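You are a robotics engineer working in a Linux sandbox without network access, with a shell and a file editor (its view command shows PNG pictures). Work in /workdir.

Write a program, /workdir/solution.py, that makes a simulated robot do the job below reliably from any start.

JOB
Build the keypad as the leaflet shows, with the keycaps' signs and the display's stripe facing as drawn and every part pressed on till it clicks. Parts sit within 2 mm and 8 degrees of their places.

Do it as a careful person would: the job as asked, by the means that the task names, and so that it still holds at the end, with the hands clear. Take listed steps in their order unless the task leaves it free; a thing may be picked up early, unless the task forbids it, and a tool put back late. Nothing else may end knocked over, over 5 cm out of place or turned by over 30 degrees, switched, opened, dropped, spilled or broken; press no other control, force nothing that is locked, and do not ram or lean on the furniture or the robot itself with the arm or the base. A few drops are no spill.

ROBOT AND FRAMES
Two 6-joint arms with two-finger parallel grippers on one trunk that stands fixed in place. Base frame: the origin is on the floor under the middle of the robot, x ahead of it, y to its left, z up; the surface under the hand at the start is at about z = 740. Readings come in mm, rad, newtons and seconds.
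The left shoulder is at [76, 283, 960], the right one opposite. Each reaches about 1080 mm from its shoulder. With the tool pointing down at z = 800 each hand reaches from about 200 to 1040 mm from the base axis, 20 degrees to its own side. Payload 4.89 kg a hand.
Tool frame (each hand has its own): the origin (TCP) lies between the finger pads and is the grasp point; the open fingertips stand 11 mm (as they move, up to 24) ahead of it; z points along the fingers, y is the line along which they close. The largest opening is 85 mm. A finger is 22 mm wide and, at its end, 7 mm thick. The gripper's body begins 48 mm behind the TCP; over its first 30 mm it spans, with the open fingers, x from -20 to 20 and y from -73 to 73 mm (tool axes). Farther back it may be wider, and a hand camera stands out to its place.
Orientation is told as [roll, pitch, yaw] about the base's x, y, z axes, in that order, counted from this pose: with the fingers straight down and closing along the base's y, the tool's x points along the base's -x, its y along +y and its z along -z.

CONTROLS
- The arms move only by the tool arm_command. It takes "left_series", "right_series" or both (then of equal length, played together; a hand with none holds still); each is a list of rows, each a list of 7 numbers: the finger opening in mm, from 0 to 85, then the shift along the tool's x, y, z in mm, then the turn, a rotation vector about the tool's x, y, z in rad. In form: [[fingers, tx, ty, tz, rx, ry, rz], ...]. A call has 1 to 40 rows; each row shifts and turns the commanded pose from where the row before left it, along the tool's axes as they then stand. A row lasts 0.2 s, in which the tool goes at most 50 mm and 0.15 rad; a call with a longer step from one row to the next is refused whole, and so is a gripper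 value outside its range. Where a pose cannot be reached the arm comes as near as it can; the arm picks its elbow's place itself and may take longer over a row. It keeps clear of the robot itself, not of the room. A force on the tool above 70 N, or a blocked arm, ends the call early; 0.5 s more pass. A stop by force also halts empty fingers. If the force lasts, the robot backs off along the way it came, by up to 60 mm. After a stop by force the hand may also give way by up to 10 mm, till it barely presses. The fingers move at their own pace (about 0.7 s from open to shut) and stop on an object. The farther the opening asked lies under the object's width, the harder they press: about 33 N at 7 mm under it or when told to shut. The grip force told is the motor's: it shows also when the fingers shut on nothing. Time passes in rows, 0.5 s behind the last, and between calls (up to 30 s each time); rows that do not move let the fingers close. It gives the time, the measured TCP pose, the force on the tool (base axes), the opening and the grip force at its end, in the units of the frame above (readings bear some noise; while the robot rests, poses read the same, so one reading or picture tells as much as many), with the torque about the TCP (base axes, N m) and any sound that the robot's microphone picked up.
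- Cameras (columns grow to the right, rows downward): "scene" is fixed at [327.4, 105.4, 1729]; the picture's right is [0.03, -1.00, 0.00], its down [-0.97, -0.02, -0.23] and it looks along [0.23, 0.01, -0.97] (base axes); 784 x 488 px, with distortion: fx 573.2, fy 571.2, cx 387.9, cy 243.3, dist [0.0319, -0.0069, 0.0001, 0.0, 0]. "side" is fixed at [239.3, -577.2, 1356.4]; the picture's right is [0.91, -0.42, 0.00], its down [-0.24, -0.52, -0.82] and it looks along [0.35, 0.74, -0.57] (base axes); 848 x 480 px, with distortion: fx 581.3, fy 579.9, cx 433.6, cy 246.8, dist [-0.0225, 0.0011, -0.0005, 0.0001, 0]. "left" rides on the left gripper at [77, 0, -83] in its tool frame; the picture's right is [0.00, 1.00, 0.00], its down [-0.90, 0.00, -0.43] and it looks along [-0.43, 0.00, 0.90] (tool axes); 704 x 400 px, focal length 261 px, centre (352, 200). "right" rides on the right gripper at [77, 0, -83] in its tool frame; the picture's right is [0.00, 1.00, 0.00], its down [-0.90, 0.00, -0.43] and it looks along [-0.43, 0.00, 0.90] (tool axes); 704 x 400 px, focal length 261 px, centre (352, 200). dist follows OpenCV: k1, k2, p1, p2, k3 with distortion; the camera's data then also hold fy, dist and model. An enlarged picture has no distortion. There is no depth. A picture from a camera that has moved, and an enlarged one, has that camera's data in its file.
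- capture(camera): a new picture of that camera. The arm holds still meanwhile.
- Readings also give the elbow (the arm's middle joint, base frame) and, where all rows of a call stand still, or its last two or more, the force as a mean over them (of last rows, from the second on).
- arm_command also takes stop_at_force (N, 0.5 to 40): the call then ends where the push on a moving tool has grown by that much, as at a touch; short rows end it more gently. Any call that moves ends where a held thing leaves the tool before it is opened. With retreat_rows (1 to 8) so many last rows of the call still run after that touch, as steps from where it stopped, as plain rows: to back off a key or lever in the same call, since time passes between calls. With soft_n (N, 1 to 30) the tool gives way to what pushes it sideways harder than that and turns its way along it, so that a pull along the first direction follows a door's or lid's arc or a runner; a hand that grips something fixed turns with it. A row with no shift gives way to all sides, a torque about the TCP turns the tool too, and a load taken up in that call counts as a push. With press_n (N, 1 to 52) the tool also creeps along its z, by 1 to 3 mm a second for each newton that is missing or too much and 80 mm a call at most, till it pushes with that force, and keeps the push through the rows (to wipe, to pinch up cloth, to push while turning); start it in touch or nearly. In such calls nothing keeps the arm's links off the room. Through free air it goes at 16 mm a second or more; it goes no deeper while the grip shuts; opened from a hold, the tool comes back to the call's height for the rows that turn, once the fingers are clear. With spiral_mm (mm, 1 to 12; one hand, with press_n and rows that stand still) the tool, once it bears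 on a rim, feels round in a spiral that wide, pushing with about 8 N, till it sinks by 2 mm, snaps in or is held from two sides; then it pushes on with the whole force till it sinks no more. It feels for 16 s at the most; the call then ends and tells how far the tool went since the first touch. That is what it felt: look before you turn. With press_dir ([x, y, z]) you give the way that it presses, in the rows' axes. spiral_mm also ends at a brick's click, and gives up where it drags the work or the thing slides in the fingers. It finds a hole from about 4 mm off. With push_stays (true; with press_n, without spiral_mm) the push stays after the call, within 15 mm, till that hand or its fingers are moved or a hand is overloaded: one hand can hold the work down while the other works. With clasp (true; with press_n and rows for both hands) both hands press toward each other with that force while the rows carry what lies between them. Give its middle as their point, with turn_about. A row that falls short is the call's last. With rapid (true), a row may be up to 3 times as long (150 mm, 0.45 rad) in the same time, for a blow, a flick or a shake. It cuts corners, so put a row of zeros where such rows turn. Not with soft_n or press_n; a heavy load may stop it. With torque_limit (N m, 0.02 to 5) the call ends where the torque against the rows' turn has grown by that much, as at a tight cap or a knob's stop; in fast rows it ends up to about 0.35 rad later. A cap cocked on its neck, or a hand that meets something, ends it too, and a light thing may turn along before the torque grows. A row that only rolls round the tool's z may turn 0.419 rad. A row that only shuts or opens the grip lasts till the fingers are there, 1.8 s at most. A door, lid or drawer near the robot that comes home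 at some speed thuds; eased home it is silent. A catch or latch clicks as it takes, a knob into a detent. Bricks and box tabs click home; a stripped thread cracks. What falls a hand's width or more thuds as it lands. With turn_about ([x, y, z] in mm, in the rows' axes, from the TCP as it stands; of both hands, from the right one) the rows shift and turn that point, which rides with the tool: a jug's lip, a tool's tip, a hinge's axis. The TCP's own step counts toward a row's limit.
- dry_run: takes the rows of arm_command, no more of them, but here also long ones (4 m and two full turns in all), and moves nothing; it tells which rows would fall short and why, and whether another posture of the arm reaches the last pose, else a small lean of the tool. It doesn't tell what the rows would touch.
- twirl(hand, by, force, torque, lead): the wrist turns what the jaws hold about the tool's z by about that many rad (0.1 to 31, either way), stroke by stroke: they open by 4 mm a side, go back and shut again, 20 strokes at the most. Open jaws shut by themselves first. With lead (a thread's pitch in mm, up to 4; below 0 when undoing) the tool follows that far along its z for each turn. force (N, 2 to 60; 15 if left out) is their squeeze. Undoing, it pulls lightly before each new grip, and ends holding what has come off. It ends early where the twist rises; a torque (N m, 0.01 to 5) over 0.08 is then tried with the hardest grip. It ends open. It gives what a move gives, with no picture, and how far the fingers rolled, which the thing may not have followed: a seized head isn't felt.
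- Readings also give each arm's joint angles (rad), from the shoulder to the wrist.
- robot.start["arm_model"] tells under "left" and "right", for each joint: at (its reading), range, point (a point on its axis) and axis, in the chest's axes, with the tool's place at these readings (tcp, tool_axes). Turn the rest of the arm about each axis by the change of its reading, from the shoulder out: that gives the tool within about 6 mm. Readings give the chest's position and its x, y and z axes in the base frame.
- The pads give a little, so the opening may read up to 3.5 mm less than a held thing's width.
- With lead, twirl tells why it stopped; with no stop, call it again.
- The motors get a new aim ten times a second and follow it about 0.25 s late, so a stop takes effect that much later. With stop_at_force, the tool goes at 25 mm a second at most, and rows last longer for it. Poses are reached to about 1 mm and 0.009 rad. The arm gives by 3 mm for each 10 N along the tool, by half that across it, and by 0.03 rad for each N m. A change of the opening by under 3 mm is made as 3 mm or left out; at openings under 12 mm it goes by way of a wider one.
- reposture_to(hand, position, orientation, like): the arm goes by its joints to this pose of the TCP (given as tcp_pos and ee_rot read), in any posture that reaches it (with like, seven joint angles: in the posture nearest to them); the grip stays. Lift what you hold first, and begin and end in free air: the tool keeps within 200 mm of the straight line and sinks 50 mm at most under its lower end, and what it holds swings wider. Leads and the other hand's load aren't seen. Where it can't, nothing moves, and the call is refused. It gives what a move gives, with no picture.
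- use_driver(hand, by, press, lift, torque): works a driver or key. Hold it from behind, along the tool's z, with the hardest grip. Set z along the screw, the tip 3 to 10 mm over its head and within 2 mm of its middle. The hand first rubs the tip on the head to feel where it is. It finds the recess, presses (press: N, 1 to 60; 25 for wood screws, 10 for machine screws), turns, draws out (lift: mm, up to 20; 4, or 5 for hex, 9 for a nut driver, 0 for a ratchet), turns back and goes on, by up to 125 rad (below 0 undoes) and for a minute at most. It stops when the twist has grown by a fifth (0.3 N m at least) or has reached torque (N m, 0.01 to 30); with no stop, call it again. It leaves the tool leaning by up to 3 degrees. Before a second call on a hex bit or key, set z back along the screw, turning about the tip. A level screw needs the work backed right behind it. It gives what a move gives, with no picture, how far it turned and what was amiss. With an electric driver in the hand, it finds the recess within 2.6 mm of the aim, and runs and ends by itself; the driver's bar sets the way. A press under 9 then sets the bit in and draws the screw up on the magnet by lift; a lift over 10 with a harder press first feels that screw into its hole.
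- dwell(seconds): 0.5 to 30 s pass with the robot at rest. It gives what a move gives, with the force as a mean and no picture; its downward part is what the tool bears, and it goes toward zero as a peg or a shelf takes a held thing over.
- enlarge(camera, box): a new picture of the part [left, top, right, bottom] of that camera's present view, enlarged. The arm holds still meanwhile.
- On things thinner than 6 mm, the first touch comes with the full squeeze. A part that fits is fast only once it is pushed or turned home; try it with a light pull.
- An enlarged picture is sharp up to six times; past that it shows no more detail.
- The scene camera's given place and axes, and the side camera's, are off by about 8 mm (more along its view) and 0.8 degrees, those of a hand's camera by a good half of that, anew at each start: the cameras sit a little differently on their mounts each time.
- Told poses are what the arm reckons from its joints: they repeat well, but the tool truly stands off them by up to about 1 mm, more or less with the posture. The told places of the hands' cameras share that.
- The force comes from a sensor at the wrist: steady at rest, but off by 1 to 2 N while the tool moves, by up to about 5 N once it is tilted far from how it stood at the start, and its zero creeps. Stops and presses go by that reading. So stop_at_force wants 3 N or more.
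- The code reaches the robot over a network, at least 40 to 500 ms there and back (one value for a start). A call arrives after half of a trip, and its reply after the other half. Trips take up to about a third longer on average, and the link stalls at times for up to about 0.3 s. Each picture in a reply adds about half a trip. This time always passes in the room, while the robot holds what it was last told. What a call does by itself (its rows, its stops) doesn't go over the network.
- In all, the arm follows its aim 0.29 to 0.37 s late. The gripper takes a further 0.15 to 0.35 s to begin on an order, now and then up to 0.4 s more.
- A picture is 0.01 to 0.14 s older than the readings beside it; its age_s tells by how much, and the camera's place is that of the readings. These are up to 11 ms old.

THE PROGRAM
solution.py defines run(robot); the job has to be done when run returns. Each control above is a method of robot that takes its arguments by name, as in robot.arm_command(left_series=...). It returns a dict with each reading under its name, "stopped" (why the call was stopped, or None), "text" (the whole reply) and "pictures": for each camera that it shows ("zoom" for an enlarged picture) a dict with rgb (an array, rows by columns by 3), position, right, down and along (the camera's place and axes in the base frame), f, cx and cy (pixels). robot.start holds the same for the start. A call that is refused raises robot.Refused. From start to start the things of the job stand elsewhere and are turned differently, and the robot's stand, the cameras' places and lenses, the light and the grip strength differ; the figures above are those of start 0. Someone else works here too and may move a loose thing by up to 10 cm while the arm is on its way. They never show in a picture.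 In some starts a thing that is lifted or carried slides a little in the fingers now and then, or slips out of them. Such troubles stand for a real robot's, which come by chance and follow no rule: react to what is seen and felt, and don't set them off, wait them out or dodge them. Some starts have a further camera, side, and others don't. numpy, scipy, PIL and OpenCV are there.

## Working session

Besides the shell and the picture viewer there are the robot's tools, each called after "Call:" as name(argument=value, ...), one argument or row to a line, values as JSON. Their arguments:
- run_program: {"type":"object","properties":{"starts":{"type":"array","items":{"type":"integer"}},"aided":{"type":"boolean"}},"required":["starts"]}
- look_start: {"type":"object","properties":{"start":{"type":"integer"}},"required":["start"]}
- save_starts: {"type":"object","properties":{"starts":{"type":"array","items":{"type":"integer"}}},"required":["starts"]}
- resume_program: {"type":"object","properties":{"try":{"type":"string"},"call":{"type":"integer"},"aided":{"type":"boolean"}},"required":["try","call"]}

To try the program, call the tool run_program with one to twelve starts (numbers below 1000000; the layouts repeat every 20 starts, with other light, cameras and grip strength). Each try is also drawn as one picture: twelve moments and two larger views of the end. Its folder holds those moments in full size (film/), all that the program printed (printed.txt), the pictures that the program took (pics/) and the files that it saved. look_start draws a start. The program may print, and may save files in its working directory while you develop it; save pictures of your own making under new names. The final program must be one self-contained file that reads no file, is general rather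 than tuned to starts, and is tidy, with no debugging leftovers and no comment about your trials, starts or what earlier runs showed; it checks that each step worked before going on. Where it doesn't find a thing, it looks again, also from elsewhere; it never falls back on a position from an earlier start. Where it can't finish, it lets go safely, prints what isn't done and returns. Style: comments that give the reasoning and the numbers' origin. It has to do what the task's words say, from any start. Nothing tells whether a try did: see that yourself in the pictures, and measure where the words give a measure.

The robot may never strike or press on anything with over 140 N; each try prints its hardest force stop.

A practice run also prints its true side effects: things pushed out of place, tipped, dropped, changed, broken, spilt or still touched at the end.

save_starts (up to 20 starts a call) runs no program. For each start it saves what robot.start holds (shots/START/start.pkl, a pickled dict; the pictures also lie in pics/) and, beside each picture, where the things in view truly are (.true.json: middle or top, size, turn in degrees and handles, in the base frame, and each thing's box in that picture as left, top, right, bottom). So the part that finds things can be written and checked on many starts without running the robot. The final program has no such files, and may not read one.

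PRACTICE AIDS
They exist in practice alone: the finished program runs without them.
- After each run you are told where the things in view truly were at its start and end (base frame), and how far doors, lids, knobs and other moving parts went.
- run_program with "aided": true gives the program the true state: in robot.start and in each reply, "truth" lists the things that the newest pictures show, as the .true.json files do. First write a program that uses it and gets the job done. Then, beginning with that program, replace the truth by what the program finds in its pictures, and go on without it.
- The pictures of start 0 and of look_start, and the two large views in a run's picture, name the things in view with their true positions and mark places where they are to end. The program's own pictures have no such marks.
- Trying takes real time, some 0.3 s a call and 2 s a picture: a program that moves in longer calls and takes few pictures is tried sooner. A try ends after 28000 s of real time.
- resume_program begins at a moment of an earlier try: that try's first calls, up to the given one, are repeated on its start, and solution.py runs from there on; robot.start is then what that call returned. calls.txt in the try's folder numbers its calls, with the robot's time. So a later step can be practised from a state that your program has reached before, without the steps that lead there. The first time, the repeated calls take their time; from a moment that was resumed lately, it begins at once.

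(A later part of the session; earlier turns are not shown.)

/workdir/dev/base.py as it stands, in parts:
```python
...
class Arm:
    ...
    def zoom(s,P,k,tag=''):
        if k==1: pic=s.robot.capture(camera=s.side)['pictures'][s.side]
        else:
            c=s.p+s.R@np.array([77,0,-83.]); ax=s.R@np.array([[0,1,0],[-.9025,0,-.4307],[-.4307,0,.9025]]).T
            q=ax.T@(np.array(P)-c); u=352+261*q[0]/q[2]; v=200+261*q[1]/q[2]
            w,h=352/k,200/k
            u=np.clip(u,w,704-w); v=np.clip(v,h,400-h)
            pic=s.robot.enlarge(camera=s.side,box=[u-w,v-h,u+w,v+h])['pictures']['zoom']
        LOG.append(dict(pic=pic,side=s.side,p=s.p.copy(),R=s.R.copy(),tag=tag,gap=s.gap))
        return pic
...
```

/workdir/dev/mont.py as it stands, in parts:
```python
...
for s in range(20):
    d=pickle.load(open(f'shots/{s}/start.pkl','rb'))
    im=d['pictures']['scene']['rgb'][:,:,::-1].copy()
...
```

View /workdir/view/a.png

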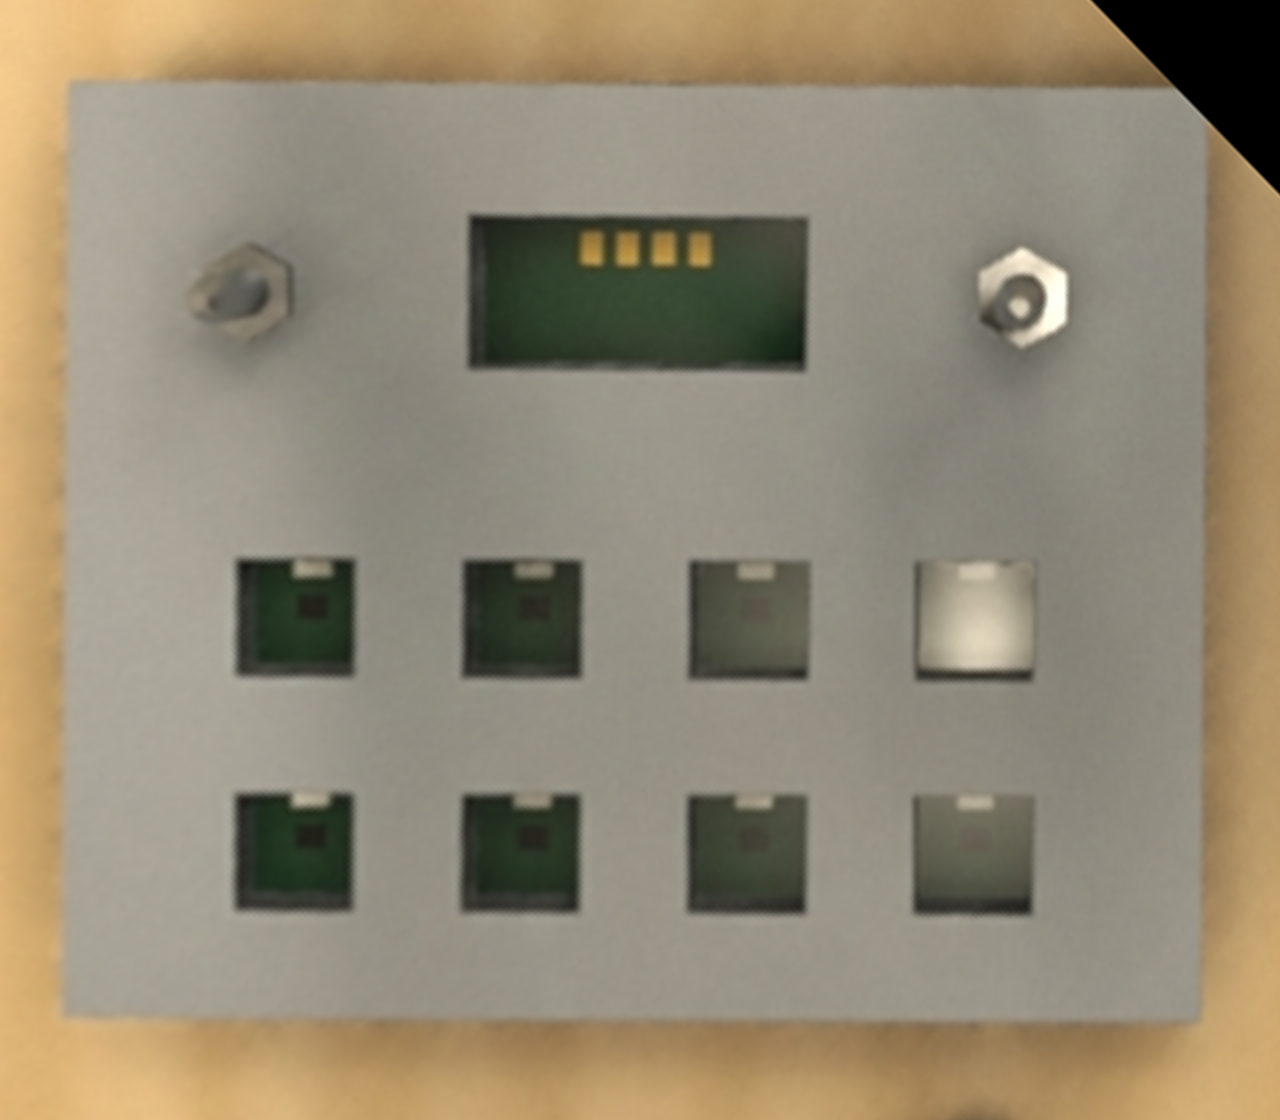

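View /workdir/view/b.png

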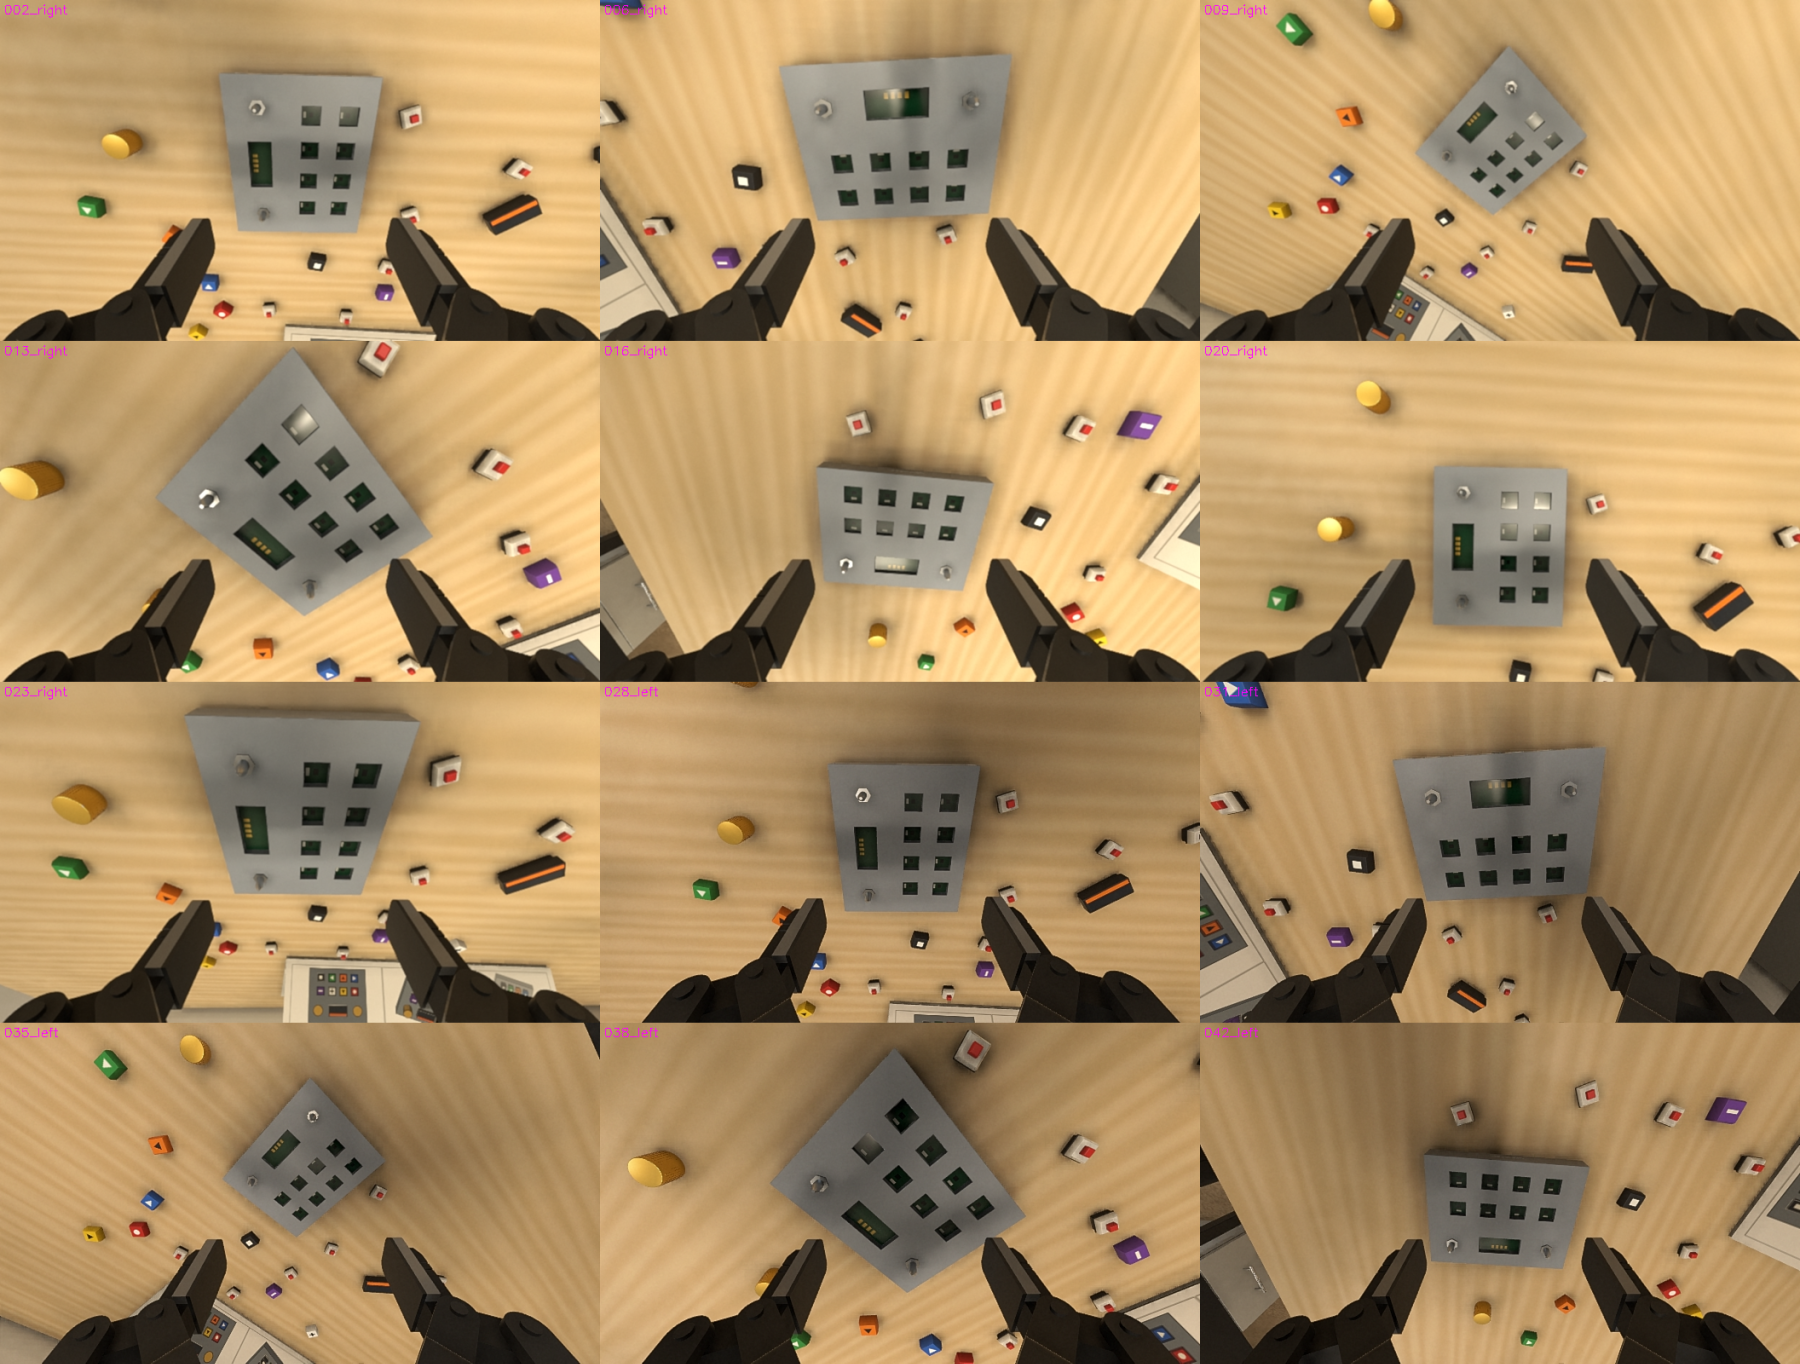

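```bash
cd /workdir; cat > dev/t1.py <<'E'
import pickle,numpy as np,cv2,json
from scipy.spatial.transform import Rotation as Rot
np.set_printoptions(suppress=True,linewidth=200)
L=pickle.load(open('runs/005_start0/log.pkl','rb'))
for e in L:
    c=e['pic']; A=np.array([c['right'],c['down'],c['along']]).T
    print(e['side'],e['tag'],e['p'],(e['R'].T@(c['position']-e['p'])).round(2),Rot.from_matrix(e['R'].T@A).as_rotvec().round(4),c['f'],c['cx'],c['cy'],c['age_s'])
E
python3 dev/t1.py
```

```text
right case [515.4 -11.3 850.2] [ 77.2   -1.06 -82.  ] [-0.3506 -0.3478  1.5444] 260.9 352.0 200.0 0.049
right case [515.4 -11.3 850.2] [ 77.1   -1.26 -81.9 ] [-0.3512 -0.3472  1.5447] 469.5 353.3 213.3 0.042
right case [516.8   8.5 829.9] [ 77.73   0.16 -81.97] [-0.3485 -0.3506  1.544 ] 260.9 352.0 200.0 0.045
right case [516.8   8.5 829.9] [ 77.83   0.15 -82.07] [-0.3485 -0.351   1.5445] 469.6 354.3 244.5 0.029
right case [516.  -11.7 900.5] [ 77.77  -0.7  -81.93] [-0.3507 -0.349   1.5442] 260.9 352.0 200.0 0.033
right case [516.  -11.7 900.5] [ 77.7   -0.77 -81.83] [-0.3506 -0.3486  1.5437] 469.6 351.9 256.0 0.026
right case [523.6 -18.6 810. ] [ 76.64  -0.9  -81.95] [-0.3489 -0.3486  1.5442] 260.9 352.0 200.0 0.04
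right case [523.6 -18.6 810. ] [ 76.71  -0.83 -81.95] [-0.3491 -0.3484  1.5437] 469.6 352.5 193.2 0.033
right case [513.8  17.7 850.2] [ 76.18  -0.34 -82.03] [-0.348  -0.3483  1.5441] 260.9 352.0 200.0 0.051
right case [513.8  17.7 850.2] [ 76.18  -0.34 -82.03] [-0.3479 -0.3479  1.5435] 469.6 351.9 152.5 0.044
right case [515.5 -11.6 850.9] [ 76.65  -0.97 -81.98] [-0.3483 -0.349   1.5433] 260.9 352.0 200.0 0.028
right case [515.5 -11.6 850.9] [ 76.52  -0.87 -81.93] [-0.3479 -0.3492  1.5438] 469.5 353.7 130.6 0.021
right case [515.9 -12.3 830.6] [ 77.57  -0.74 -82.2 ] [-0.3487 -0.3486  1.5442] 260.9 352.0 200.0 0.043
right case [515.9 -12.3 830.6] [ 77.45  -0.74 -82.26] [-0.3487 -0.3488  1.5442] 469.6 351.5 244.8 0.036
left case [515.6 -12.6 850.2] [ 77.6   -1.23 -82.9 ] [-0.3487 -0.3491  1.5442] 260.9 352.0 200.0 0.032
left case [515.6 -12.6 850.2] [ 77.4   -0.83 -83.  ] [-0.3479 -0.3501  1.5438] 469.5 351.0 213.8 0.026
left case [517.7   7.8 830.4] [ 78.47   0.46 -82.74] [-0.3493 -0.351   1.5438] 260.9 352.0 200.0 0.029
left case [517.7   7.8 830.4] [ 78.57   0.55 -82.74] [-0.3492 -0.3512  1.5443] 469.5 351.4 243.5 0.022
left case [516.1 -12.2 900.9] [ 78.46  -0.41 -83.5 ] [-0.349  -0.3491  1.5447] 260.9 352.0 200.0 0.047
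left case [516.1 -12.2 900.9] [ 78.46  -0.41 -83.5 ] [-0.3491 -0.3488  1.5442] 469.5 350.1 255.0 0.03
left case [523.6 -19.  810.4] [ 76.45  -1.64 -82.89] [-0.3498 -0.3478  1.5443] 260.9 352.0 200.0 0.021
left case [523.6 -19.  810.4] [ 76.45  -1.79 -82.89] [-0.35   -0.3479  1.5437] 469.6 351.9 193.7 0.024
left case [514.   18.1 850.7] [ 75.73  -1.04 -82.98] [-0.3478 -0.3474  1.5439] 260.9 352.0 200.0 0.042
left case [514.   18.1 850.7] [ 75.63  -1.05 -82.88] [-0.3473 -0.3472  1.5433] 469.6 352.1 152.8 0.035
left case [516.1 -12.6 850.4] [ 77.68  -1.29 -82.99] [-0.3503 -0.3478  1.5453] 260.9 352.0 200.0 0.038
left case [516.1 -12.6 850.4] [ 77.68  -1.19 -82.99] [-0.35  -0.348  1.546] 469.5 351.6 130.3 0.032
left case [516.3 -12.3 830.4] [ 77.68  -1.43 -82.85] [-0.3496 -0.3488  1.5438] 260.9 352.0 200.0 0.037
left case [516.3 -12.3 830.4] [ 77.78  -1.53 -82.88] [-0.3499 -0.3491  1.5437] 469.6 350.3 245.4 0.04
right switch [478.8  76.3 800.3] [ 77.28  -0.57 -82.02] [-0.3506 -0.3481  1.5441] 1304.5 346.0 102.5 0.037
right switch [479.1  76.5 773.9] [ 77.26  -0.6  -81.7 ] [-0.3487 -0.3489  1.5443] 1304.5 347.0 -25.0 0.033
right switch held [479.5  76.7 775.6] [ 77.78  -0.81 -81.94] [-0.3498 -0.3497  1.5441] 1304.5 348.0 -10.5 0.038
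right switch held [478.   77.8 920.2] [ 77.32  -0.94 -81.75] [-0.3491 -0.3474  1.5445] 1304.5 363.0 -40.5 0.018
left switch side [550.3 149.7 900.9] [ 77.76   0.04 -81.35] [-0.3497 -0.3474  1.5434] 1564.5 342.4 199.1 0.048
left switch under [549.  149.8 825.8] [ 77.46   0.79 -82.58] [-0.3463 -0.3498  1.5419] 1564.6 938.8 186.5 0.036
left switch side2 [550.8 151.1 898.6] [ 77.84   0.26 -81.77] [-0.3447 -0.3469  1.5426] 1564.5 359.2 206.6 0.021
right cap [ 602.6 -141.1  800.1] [ 77.86  -0.18 -81.57] [-0.348  -0.3501  1.5446] 1304.5 356.0 101.5 0.023
right cap [ 601.8 -140.4  767.8] [ 77.74  -0.64 -81.77] [-0.35   -0.3498  1.5446] 1304.5 366.0 -64.5 0.051
right cap held [ 601.9 -140.9  767.6] [ 77.8   -0.42 -81.97] [-0.3505 -0.35    1.5446] 1304.5 362.0 -68.5 0.047
right cap held [ 601.8 -141.   919.6] [ 77.86  -0.34 -81.67] [-0.3501 -0.3489  1.5447] 1304.5 361.5 -42.5 0.042
left cap side [549.3 150.6 900.1] [ 77.75  -0.15 -81.67] [-0.3483 -0.3467  1.544 ] 1564.5 350.8 194.3 0.049
left cap under [547.4 150.5 824.8] [ 77.54   0.31 -82.03] [-0.3465 -0.3474  1.5441] 1565.9 951.3 180.8 0.024
left cap side2 [551.1 151.  898.6] [ 77.53  -0.37 -81.83] [-0.3484 -0.3462  1.5426] 1564.5 362.8 203.3 0.022
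right knob [ 501.7 -156.   799.2] [ 77.    -1.04 -81.91] [-0.3499 -0.3484  1.544 ] 1304.5 362.5 91.5 0.036
right knob [ 501.9 -156.2  769.2] [ 77.2   -0.75 -81.8 ] [-0.3494 -0.3481  1.5444] 1304.5 361.0 -62.0 0.042
right knob held [ 501.9 -156.2  769.2] [ 77.2   -0.75 -81.7 ] [-0.3495 -0.3482  1.5443] 1304.5 361.0 -62.0 0.037
right knob held [ 502.1 -156.2  919.1] [ 77.3   -0.85 -81.91] [-0.3491 -0.3478  1.5445] 1304.5 361.0 -43.0 0.032
left knob side [551.2 150.9 898.6] [ 77.63  -0.37 -81.93] [-0.3484 -0.3461  1.5426] 1564.5 362.8 203.9 0.033
left knob under [548.9 150.9 824.7] [ 78.04   0.29 -82.46] [-0.3485 -0.3454  1.5432] 1564.6 943.0 193.7 0.021
left knob side2 [552.2 151.  898.9] [ 77.92   0.21 -81.57] [-0.3491 -0.3479  1.5423] 1564.5 358.0 206.9 0.043
right display [571.2 192.9 800.7] [ 76.21  -0.79 -81.77] [-0.348  -0.3486  1.5455] 1304.5 349.5 97.5 0.026
right display [572.4 194.  776.4] [ 76.19  -0.51 -81.76] [-0.3486 -0.3485  1.5451] 1304.5 370.0 -22.0 0.021
right display held [571.2 193.3 777.8] [ 76.25  -0.38 -81.8 ] [-0.348  -0.3486  1.5441] 1304.5 355.0 -14.5 0.049
right display held [570.9 192.9 874.2] [ 76.29  -1.01 -82.  ] [-0.3486 -0.3493  1.5449] 1304.5 349.0 -47.0 0.038
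left display side [542.8 149.2 902.2] [ 77.85  -0.07 -81.79] [-0.3486 -0.347   1.5438] 1564.5 333.4 130.7 0.043
left display under [543.  151.3 812.4] [ 77.58  -0.48 -81.64] [-0.3454 -0.3488  1.5424] 1564.5 1070.4 152.9 0.031
left display side2 [551.9 148.  901.9] [ 77.26   0.42 -81.92] [-0.3461 -0.3482  1.5436] 1564.6 361.9 190.7 0.032
```

```bash
cd /workdir; cat > dev/vis0.py <<'E'
import pickle,numpy as np,cv2,json,math
from scipy.spatial.transform import Rotation as Rot
from scipy.optimize import least_squares
np.set_printoptions(suppress=True,linewidth=200,precision=3)
OFF=0.5
def rv(w): return Rot.from_rotvec(w).as_matrix()
def rz(a): c,s=math.cos(a),math.sin(a); return np.array([[c,-s,0],[s,c,0],[0,0,1.]])
class View:
    def __init__(s,pic,mount=np.zeros(6)):
        s.rgb=pic['rgb']; s.lab=cv2.cvtColor(pic['rgb'].astype('f4')/255,cv2.COLOR_RGB2Lab)
        s.f=pic['f']; s.c=np.array([pic['cx'],pic['cy']])-OFF
        s.pos0=np.array(pic['position']); A=np.array([pic['right'],pic['down'],pic['along']]).T
        u,_,vt=np.linalg.svd(A); s.A0=u@vt; s.set(mount)
    def set(s,m): s.pos=s.pos0+s.A0@m[:3]; s.A=s.A0@rv(m[3:])
    def proj(s,P):
        q=(P-s.pos)@s.A; return q[...,:2]/q[...,2:]*s.f+s.c
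    def unproj(s,uv,z):
        uv=np.asarray(uv,float); d=np.concatenate([(uv-s.c)/s.f,np.ones(uv.shape[:-1]+(1,))],-1)@s.A.T
        return s.pos+d*((z-s.pos[2])/d[...,2:])
def edges(v,a,b,reach,sig=1.0):
    # a,b: ends of short pieces (pixels)
    t=b-a; L=np.linalg.norm(t,axis=1,keepdims=True); n=np.stack([t[:,1],-t[:,0]],1)/L
    s=np.arange(-reach-3,reach+3.01,.5); k=np.linspace(0.1,.9,5)
    pts=a[:,None,None]+t[:,None,None]*k[None,:,None,None]+n[:,None,None]*s[None,None,:,None]
    prof=cv2.remap(v.lab,pts.reshape(-1,len(s),2).astype('f4'),None,cv2.INTER_LINEAR,borderMode=cv2.BORDER_REPLICATE).reshape(len(a),len(k),len(s),3).mean(1)
    from scipy.ndimage import gaussian_filter1d
    g=np.linalg.norm(gaussian_filter1d(prof,sig*2,axis=1,order=1),axis=2)*2
    w=np.exp(-.5*(s/(reach*.8))**2)*(np.abs(s)<=reach)
    pk=(g>=np.roll(g,1,1))&(g>=np.roll(g,-1,1))
    i=np.clip(np.argmax(g*w*pk,1),1,len(s)-2); r=np.arange(len(a))
    l,c,rr=g[r,i-1],g[r,i],g[r,i+1]
    off=s[i]+.25*np.clip((l-rr)/np.minimum(l-2*c+rr,-1e-6),-1,1)
    m=(a+b)/2; h,wd=v.lab.shape[:2]
    ok=(m[:,0]>6)&(m[:,0]<wd-7)&(m[:,1]>6)&(m[:,1]<h-7)&(c>1.5)&pk[r,i]
    return m+n*off[:,None],n,ok,c
def rect(cx,cy,w,h,z,nx,ny,m=1.2):
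    C=np.array([[-w/2,-h/2],[w/2,-h/2],[w/2,h/2],[-w/2,h/2]])+[cx,cy]; A=[];B=[]
    for i in range(4):
        p,q=C[i],C[(i+1)%4]; L=np.linalg.norm(q-p); n=(nx,ny)[i%2]
        t=np.linspace(m/L,1-m/L,n+1)[:,None]; P=p+(q-p)*t; A.append(P[:-1]);B.append(P[1:])
    A=np.vstack(A);B=np.vstack(B)
    return np.c_[A,np.full(len(A),z)],np.c_[B,np.full(len(A),z)]
G0=np.array([136,112,27,-8,-36,14.2,40.4,18.4,31.])
def case_model(g):
    L=[rect(0,0,g[0],g[1],0,20,16),rect(0,g[8],g[6],g[7],0,8,4)]
    for y in g[3:5]:
        for i in range(4): L.append(rect((i-1.5)*g[2],y,g[5],g[5],0,3,3))
    return np.vstack([l[0] for l in L]),np.vstack([l[1] for l in L])
def place(P,q): return P@rz(q[3]).T+q[:3]
def draw(v,a,b,meas=None,k=2,crop=None):
    im=cv2.resize(v.rgb[...,::-1],None,fx=k,fy=k,interpolation=cv2.INTER_CUBIC)
    T=lambda p:tuple(int(round(x)) for x in ((p+.5)*k-.5)*16)
    for p,q in zip(a,b): cv2.line(im,T(p),T(p+(q-p)*.6),(255,0,255),1,cv2.LINE_AA,4)
    if meas is not None:
        for p in meas: cv2.circle(im,T(p),16,(0,255,0),-1,cv2.LINE_AA,4)
    return im
E
cat > dev/t2.py <<'E'
import sys; sys.path.insert(0,'dev')
from vis0 import *
L=pickle.load(open('runs/005_start0/log.pkl','rb'))
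res={}
for side in('right','left'):
    V=[View(e['pic']) for e in L if e['tag']=='case' and e['side']==side]
    A,B=case_model(G0); M=[]
    for v in V:
        # coarse: exhaustive on gradient magnitude
        g=np.sqrt(sum(cv2.Sobel(cv2.GaussianBlur(v.lab,(0,0),1.2*v.f/261),cv2.CV_32F,*d)**2 for d in((1,0),(0,1))).sum(2)); g=np.minimum(g,np.percentile(g,95))
        best=(0,)
        for z in range(750,770,2):
          for dx in np.arange(-10,10.1,1):
            for dy in np.arange(-10,10.1,1):
                q=np.array([516+dx,-12+dy,z,math.radians(179)]); p=v.proj(place((A+B)/2,q)).astype(int)
                sc=g[np.clip(p[:,1],0,399),np.clip(p[:,0],0,703)].sum()
                if sc>best[0]: best=(sc,q)
        x=np.r_[best[1],0,0]
        pl=lambda P,x:P@(rz(x[3])@rv([x[4],x[5],0])).T+x[:3]
        for reach in(4,3,2,2):
            m,n,ok,c=edges(v,v.proj(pl(A,x)),v.proj(pl(B,x)),reach*(v.f/261)**.5)
            f=lambda x:((v.proj(pl((A+B)/2,x))-m)*n).sum(1)[ok]
            x=least_squares(f,x,loss='cauchy',f_scale=.3).x
        r=f(x); print(side,int(v.f),x,ok.sum(),np.median(np.abs(r)).round(3),(np.abs(r)<.6).sum())
        ok[ok]=np.abs(r)<1; M.append((m,n,ok))
    def F(x):
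        A,B=case_model(x[10:]); P=place((A+B)/2,x[6:10]); o=[]
        for v,(m,n,ok) in zip(V,M):
            v.set(x[:6]); o.append(((v.proj(P)-m)*n).sum(1)[ok])
        return np.concatenate(o)
    x=least_squares(F,np.r_[np.zeros(6),516,-12,758,math.radians(179),G0],x_scale='jac').x
    x=least_squares(F,x,loss='cauchy',f_scale=.3,x_scale='jac').x
    print('mount',x[:6],'case',x[6:10],'geom',x[10:],np.median(np.abs(F(x))))
    res[side]=x; F(x)
    A,B=case_model(x[10:])
    for v,(m,n,ok) in zip(V,M):
        f=lambda q:((v.proj(place((A+B)/2,q))-m)*n).sum(1)[ok]
        q=least_squares(f,x[6:10],loss='cauchy',f_scale=.3).x
        print(int(v.f),q-x[6:10],np.median(np.abs(f(q))).round(3))
pickle.dump(res,open('dev/cal0.pkl','wb'))
E
time python3 dev/t2.py
```

```text
right 260 [512.759 -12.981 768.001   3.118   0.      0.004] 192 0.172 187
right 469 [512.931 -12.941 767.891   3.118   0.002   0.005] 192 0.141 176
right 260 [515.559 -15.577 768.187   3.118  -0.002   0.006] 186 0.104 179
right 469 [515.607 -15.65  768.17    3.117  -0.002   0.007] 186 0.103 176
right 260 [513.977 -15.078 768.214   3.117   0.001   0.007] 188 0.127 172
right 469 [514.028 -14.995 768.003   3.117   0.      0.008] 186 0.101 177
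right 260 [513.51  -10.742 767.945   3.119   0.002  -0.   ] 191 0.127 187
right 469 [513.557 -10.641 767.974   3.118   0.002  -0.001] 169 0.096 166
right 260 [515.191  -9.826 767.977   3.118   0.     -0.004] 192 0.124 189
right 469 [515.226  -9.84  767.912   3.118   0.     -0.004] 192 0.109 187
right 260 [516.538 -13.062 768.705   3.12    0.001   0.005] 191 0.228 163
right 469 [516.748 -12.983 768.503   3.12    0.003   0.005] 192 0.209 156
right 260 [510.206 -12.883 766.51    3.116   0.002   0.003] 191 0.146 187
right 469 [510.166 -12.847 766.615   3.116   0.003   0.004] 174 0.142 172
mount [-0.708 -1.207  9.658  0.002  0.005  0.001] case [515.743 -12.674 758.382   3.119] geom [136.345 112.102  27.089  -7.993 -36.064  14.155  40.422  18.338  31.102] 0.16125425264323215
260 [-0.062  0.005  0.026 -0.   ] 0.162
469 [ 0.075  0.041 -0.053 -0.   ] 0.148
260 [-0.081 -0.027  0.194  0.   ] 0.139
469 [-0.023 -0.087  0.184 -0.   ] 0.13
260 [-0.014 -0.119  0.142 -0.001] 0.11
469 [ 0.025 -0.021 -0.011 -0.   ] 0.122
260 [-0.012 -0.032 -0.037  0.001] 0.128
469 [ 0.04   0.042 -0.03  -0.001] 0.153
260 [-0.041 -0.118 -0.236 -0.   ] 0.118
469 [ 0.009 -0.155 -0.305 -0.   ] 0.09
260 [-0.156 -0.041  0.249 -0.   ] 0.2
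469 [0.019 0.033 0.061 0.   ] 0.151
260 [ 0.06  -0.042 -0.125 -0.   ] 0.137
469 [-0.019 -0.03   0.028 -0.001] 0.11
left 260 [518.299 -11.586 759.1     3.128   0.001   0.003] 192 0.086 179
left 469 [518.338 -11.592 759.074   3.128   0.002   0.004] 192 0.105 184
left 260 [513.967 -10.347 759.239   3.128  -0.002   0.005] 189 0.099 184
left 469 [513.843 -10.345 759.305   3.127  -0.003   0.006] 192 0.173 168
left 260 [516.309 -10.105 759.453   3.128   0.      0.006] 188 0.079 175
left 469 [516.263 -10.044 759.459   3.128   0.002   0.006] 192 0.076 188
left 260 [518.495 -14.07  759.164   3.128   0.002  -0.   ] 191 0.07 190
left 469 [518.46  -14.14  759.181   3.128   0.001  -0.   ] 177 0.137 174
left 260 [517.281 -16.148 758.985   3.128  -0.001  -0.003] 192 0.066 192
left 469 [517.319 -16.131 759.      3.128  -0.     -0.003] 192 0.116 192
left 260 [517.659 -11.054 758.169   3.129  -0.001   0.004] 191 0.108 178
left 469 [517.7   -11.031 758.063   3.129  -0.002   0.003] 192 0.138 174
left 260 [518.562 -11.812 759.66    3.126   0.005   0.003] 192 0.102 192
left 469 [518.35  -11.866 759.779   3.126   0.006   0.004] 176 0.118 171
mount [-1.069 -2.391 -2.244  0.001 -0.003  0.013] case [515.187 -13.263 759.579   3.115] geom [136.508 112.224  27.107  -8.006 -36.126  14.276  40.604  18.528  31.139] 0.1418714517306901
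260 [ 0.108  0.025 -0.028  0.   ] 0.087
469 [ 0.103  0.015  0.007 -0.   ] 0.117
260 [ 0.06  -0.216  0.129  0.   ] 0.118
469 [-0.044 -0.114  0.123  0.   ] 0.144
260 [-0.039 -0.058  0.203  0.   ] 0.104
469 [-0.076  0.005  0.16   0.   ] 0.096
260 [ 0.013  0.07   0.106 -0.   ] 0.071
469 [-0.022 -0.017  0.113 -0.   ] 0.094
260 [-0.159 -0.144 -0.346 -0.   ] 0.064
469 [-0.127 -0.12  -0.32  -0.   ] 0.091
260 [-0.027  0.02   0.133  0.001] 0.113
469 [-0.     0.07  -0.001  0.001] 0.141
260 [ 0.295  0.039 -0.286 -0.001] 0.1
469 [ 0.022 -0.03  -0.101 -0.001] 0.11
real	0m5.929s
user	0m6.299s
sys	0m0.226s
```

```bash
cd /workdir; cat > dev/t3.py <<'E'
import sys; sys.path.insert(0,'dev')
from vis0 import *
L=pickle.load(open('runs/005_start0/log.pkl','rb')); cal=pickle.load(open('dev/cal0.pkl','rb'))
out=[]
for e in L:
    if e['tag'] in('switch side','switch side2','cap side','cap side2','knob side','knob side2'):
        v=View(e['pic'],cal['left'][:6])
        P=np.array([558.4,53.3,900]); d=(P-v.pos)@v.A[:,2]; k=30/(v.f/d)
        u=v.proj(P)+[8,0]
        M=np.array([[k,0,300-k*u[0]],[0,k,400-k*u[1]]])
        im=cv2.warpAffine((255*(v.rgb/255.)**.55).astype('u1')[...,::-1],M,(720,800),flags=cv2.INTER_CUBIC)
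        for x in range(0,720,30): cv2.line(im,(x,0),(x,25 if x%150 else 50),(255,0,0))
        for y in range(10,800,30): cv2.line(im,(0,y),(25 if (y-400)%150 else 50,y),(255,0,0))
        out.append(im); print(e['tag'],d)
cv2.imwrite('view/a.png',np.hstack(out[:2])); cv2.imwrite('view/b.png',np.hstack([out[2],out[4]]))
E
python3 dev/t3.py
```

```text
switch side 199.69371511278612
switch side2 201.20771637661252
cap side 201.25394819084906
cap side2 201.1432813952019
knob side 201.14320059134667
knob side2 200.82258354444502
```

View /workdir/view/a.png

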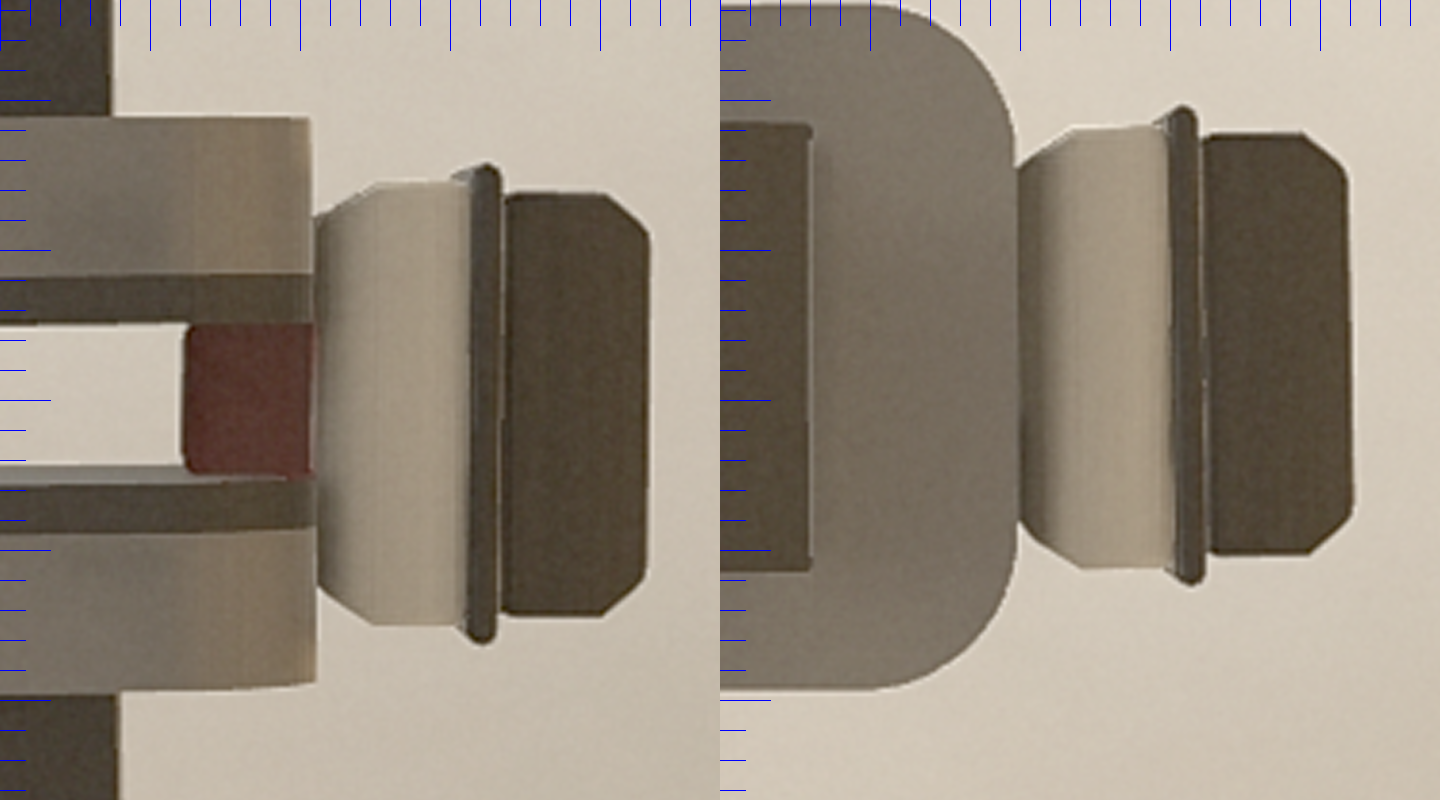

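View /workdir/view/b.png

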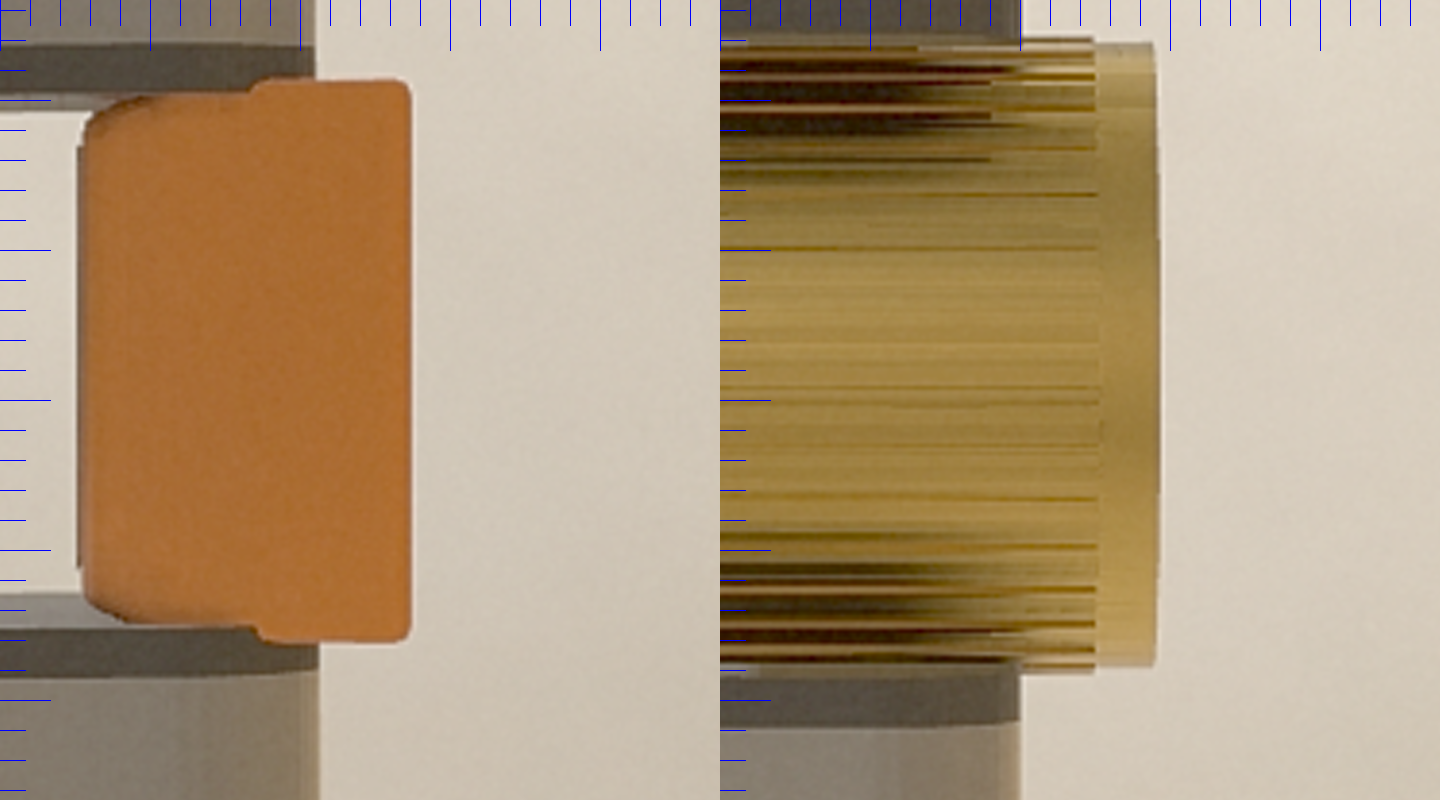

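```bash
cd /workdir; cat > dev/truth.py <<'E'
import json,numpy as np
def truth(s):
    th={}
    for c in ['scene','left','right','side']:
        t=json.load(open(f'/workdir/shots/{s%20}/pics/000_{c}.true.json'))
        for x in t['things']: th[(x['name'],tuple(x['centre']))]=x
    return list(th.values())
E
cat > dev/t4.py <<'E'
import sys; sys.path.insert(0,'dev')
from vis0 import *
from truth import truth
outs=[]
for s in range(20):
    T=truth(s); c=[t for t in T if 'case' in t['name']][0]; P=np.array([t['centre'][:2] for t in T if 'case' not in t['name']])
    D=np.linalg.norm(P[:,None]-P,axis=2)+np.eye(len(P))*1e3
    q=(P-c['centre'][:2])@rz(np.radians(c['yaw']))[:2,:2]; dc=np.linalg.norm(np.maximum(np.abs(q)-[68,56],0),axis=1)
    print(s,P.min(0),P.max(0),'min pair',D.min().round(0),'min to case',dc.min().round(0))
    d=pickle.load(open(f'shots/{s}/start.pkl','rb')); p=d['pictures']['scene']
    x,y=np.meshgrid(np.arange(1150,150,-3.),np.arange(900,-900,-3.),indexing='ij')
    A=np.array([p['right'],p['down'],p['along']]); Q=(np.stack([x,y,x*0+740],-1)-p['position'])@A.T
    uv=cv2.projectPoints(Q.reshape(-1,3),np.zeros(3),np.zeros(3),np.array([[p['f'],0,p['cx']],[0,p['fy'],p['cy']],[0,0,1]]),p['dist'])[0].reshape(*x.shape,2).astype('f4')
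    im=cv2.remap(p['rgb'][...,::-1],uv,None,cv2.INTER_LINEAR)
    for X in range(200,1150,200): cv2.line(im,(0,(1150-X)//3),(600,(1150-X)//3),(255,0,255)); cv2.putText(im,str(X),(0,(1150-X)//3),0,.4,(255,255,255))
    for Y in range(-800,900,400): cv2.line(im,((900-Y)//3,0),((900-Y)//3,340),(255,0,255))
    cv2.putText(im,str(s),(560,320),0,.7,(0,0,255),2); outs.append(im)
outs.append(outs[0]*0)
cv2.imwrite('view/a.png',np.vstack([np.hstack(outs[i:i+3]) for i in range(0,12,3)]))
cv2.imwrite('view/b.png',np.vstack([np.hstack(outs[i:i+3]) for i in range(12,21,3)]))
E
python3 dev/t4.py
```

```text
0 [ 479. -211.] [769. 353.] min pair 45.0 min to case 32.0
1 [ 336. -129.] [740. 391.] min pair 53.0 min to case 36.0
2 [ 524. -321.] [852. 190.] min pair 35.0 min to case 91.0
3 [ 393. -332.] [783. 244.] min pair 45.0 min to case 57.0
4 [ 388. -321.] [664. 341.] min pair 61.0 min to case 52.0
5 [ 384. -432.] [703. 289.] min pair 43.0 min to case 40.0
6 [ 479. -268.] [799. 247.] min pair 43.0 min to case 40.0
7 [ 518. -301.] [706. 325.] min pair 39.0 min to case 145.0
8 [ 466. -305.] [756. 158.] min pair 38.0 min to case 55.0
9 [ 437. -267.] [743. 380.] min pair 37.0 min to case 39.0
10 [ 436. -404.] [703. 231.] min pair 47.0 min to case 35.0
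11 [ 403. -389.] [713. 294.] min pair 45.0 min to case 48.0
12 [ 484. -402.] [842. 302.] min pair 45.0 min to case 54.0
13 [ 356. -256.] [688. 416.] min pair 43.0 min to case 36.0
14 [ 470. -268.] [748. 296.] min pair 45.0 min to case 41.0
15 [ 424. -324.] [772. 370.] min pair 39.0 min to case 89.0
16 [ 352. -352.] [694. 278.] min pair 43.0 min to case 40.0
17 [ 353. -390.] [707. 285.] min pair 41.0 min to case 67.0
18 [ 448. -378.] [738. 198.] min pair 44.0 min to case 53.0
19 [ 447. -254.] [778. 303.] min pair 44.0 min to case 40.0
```

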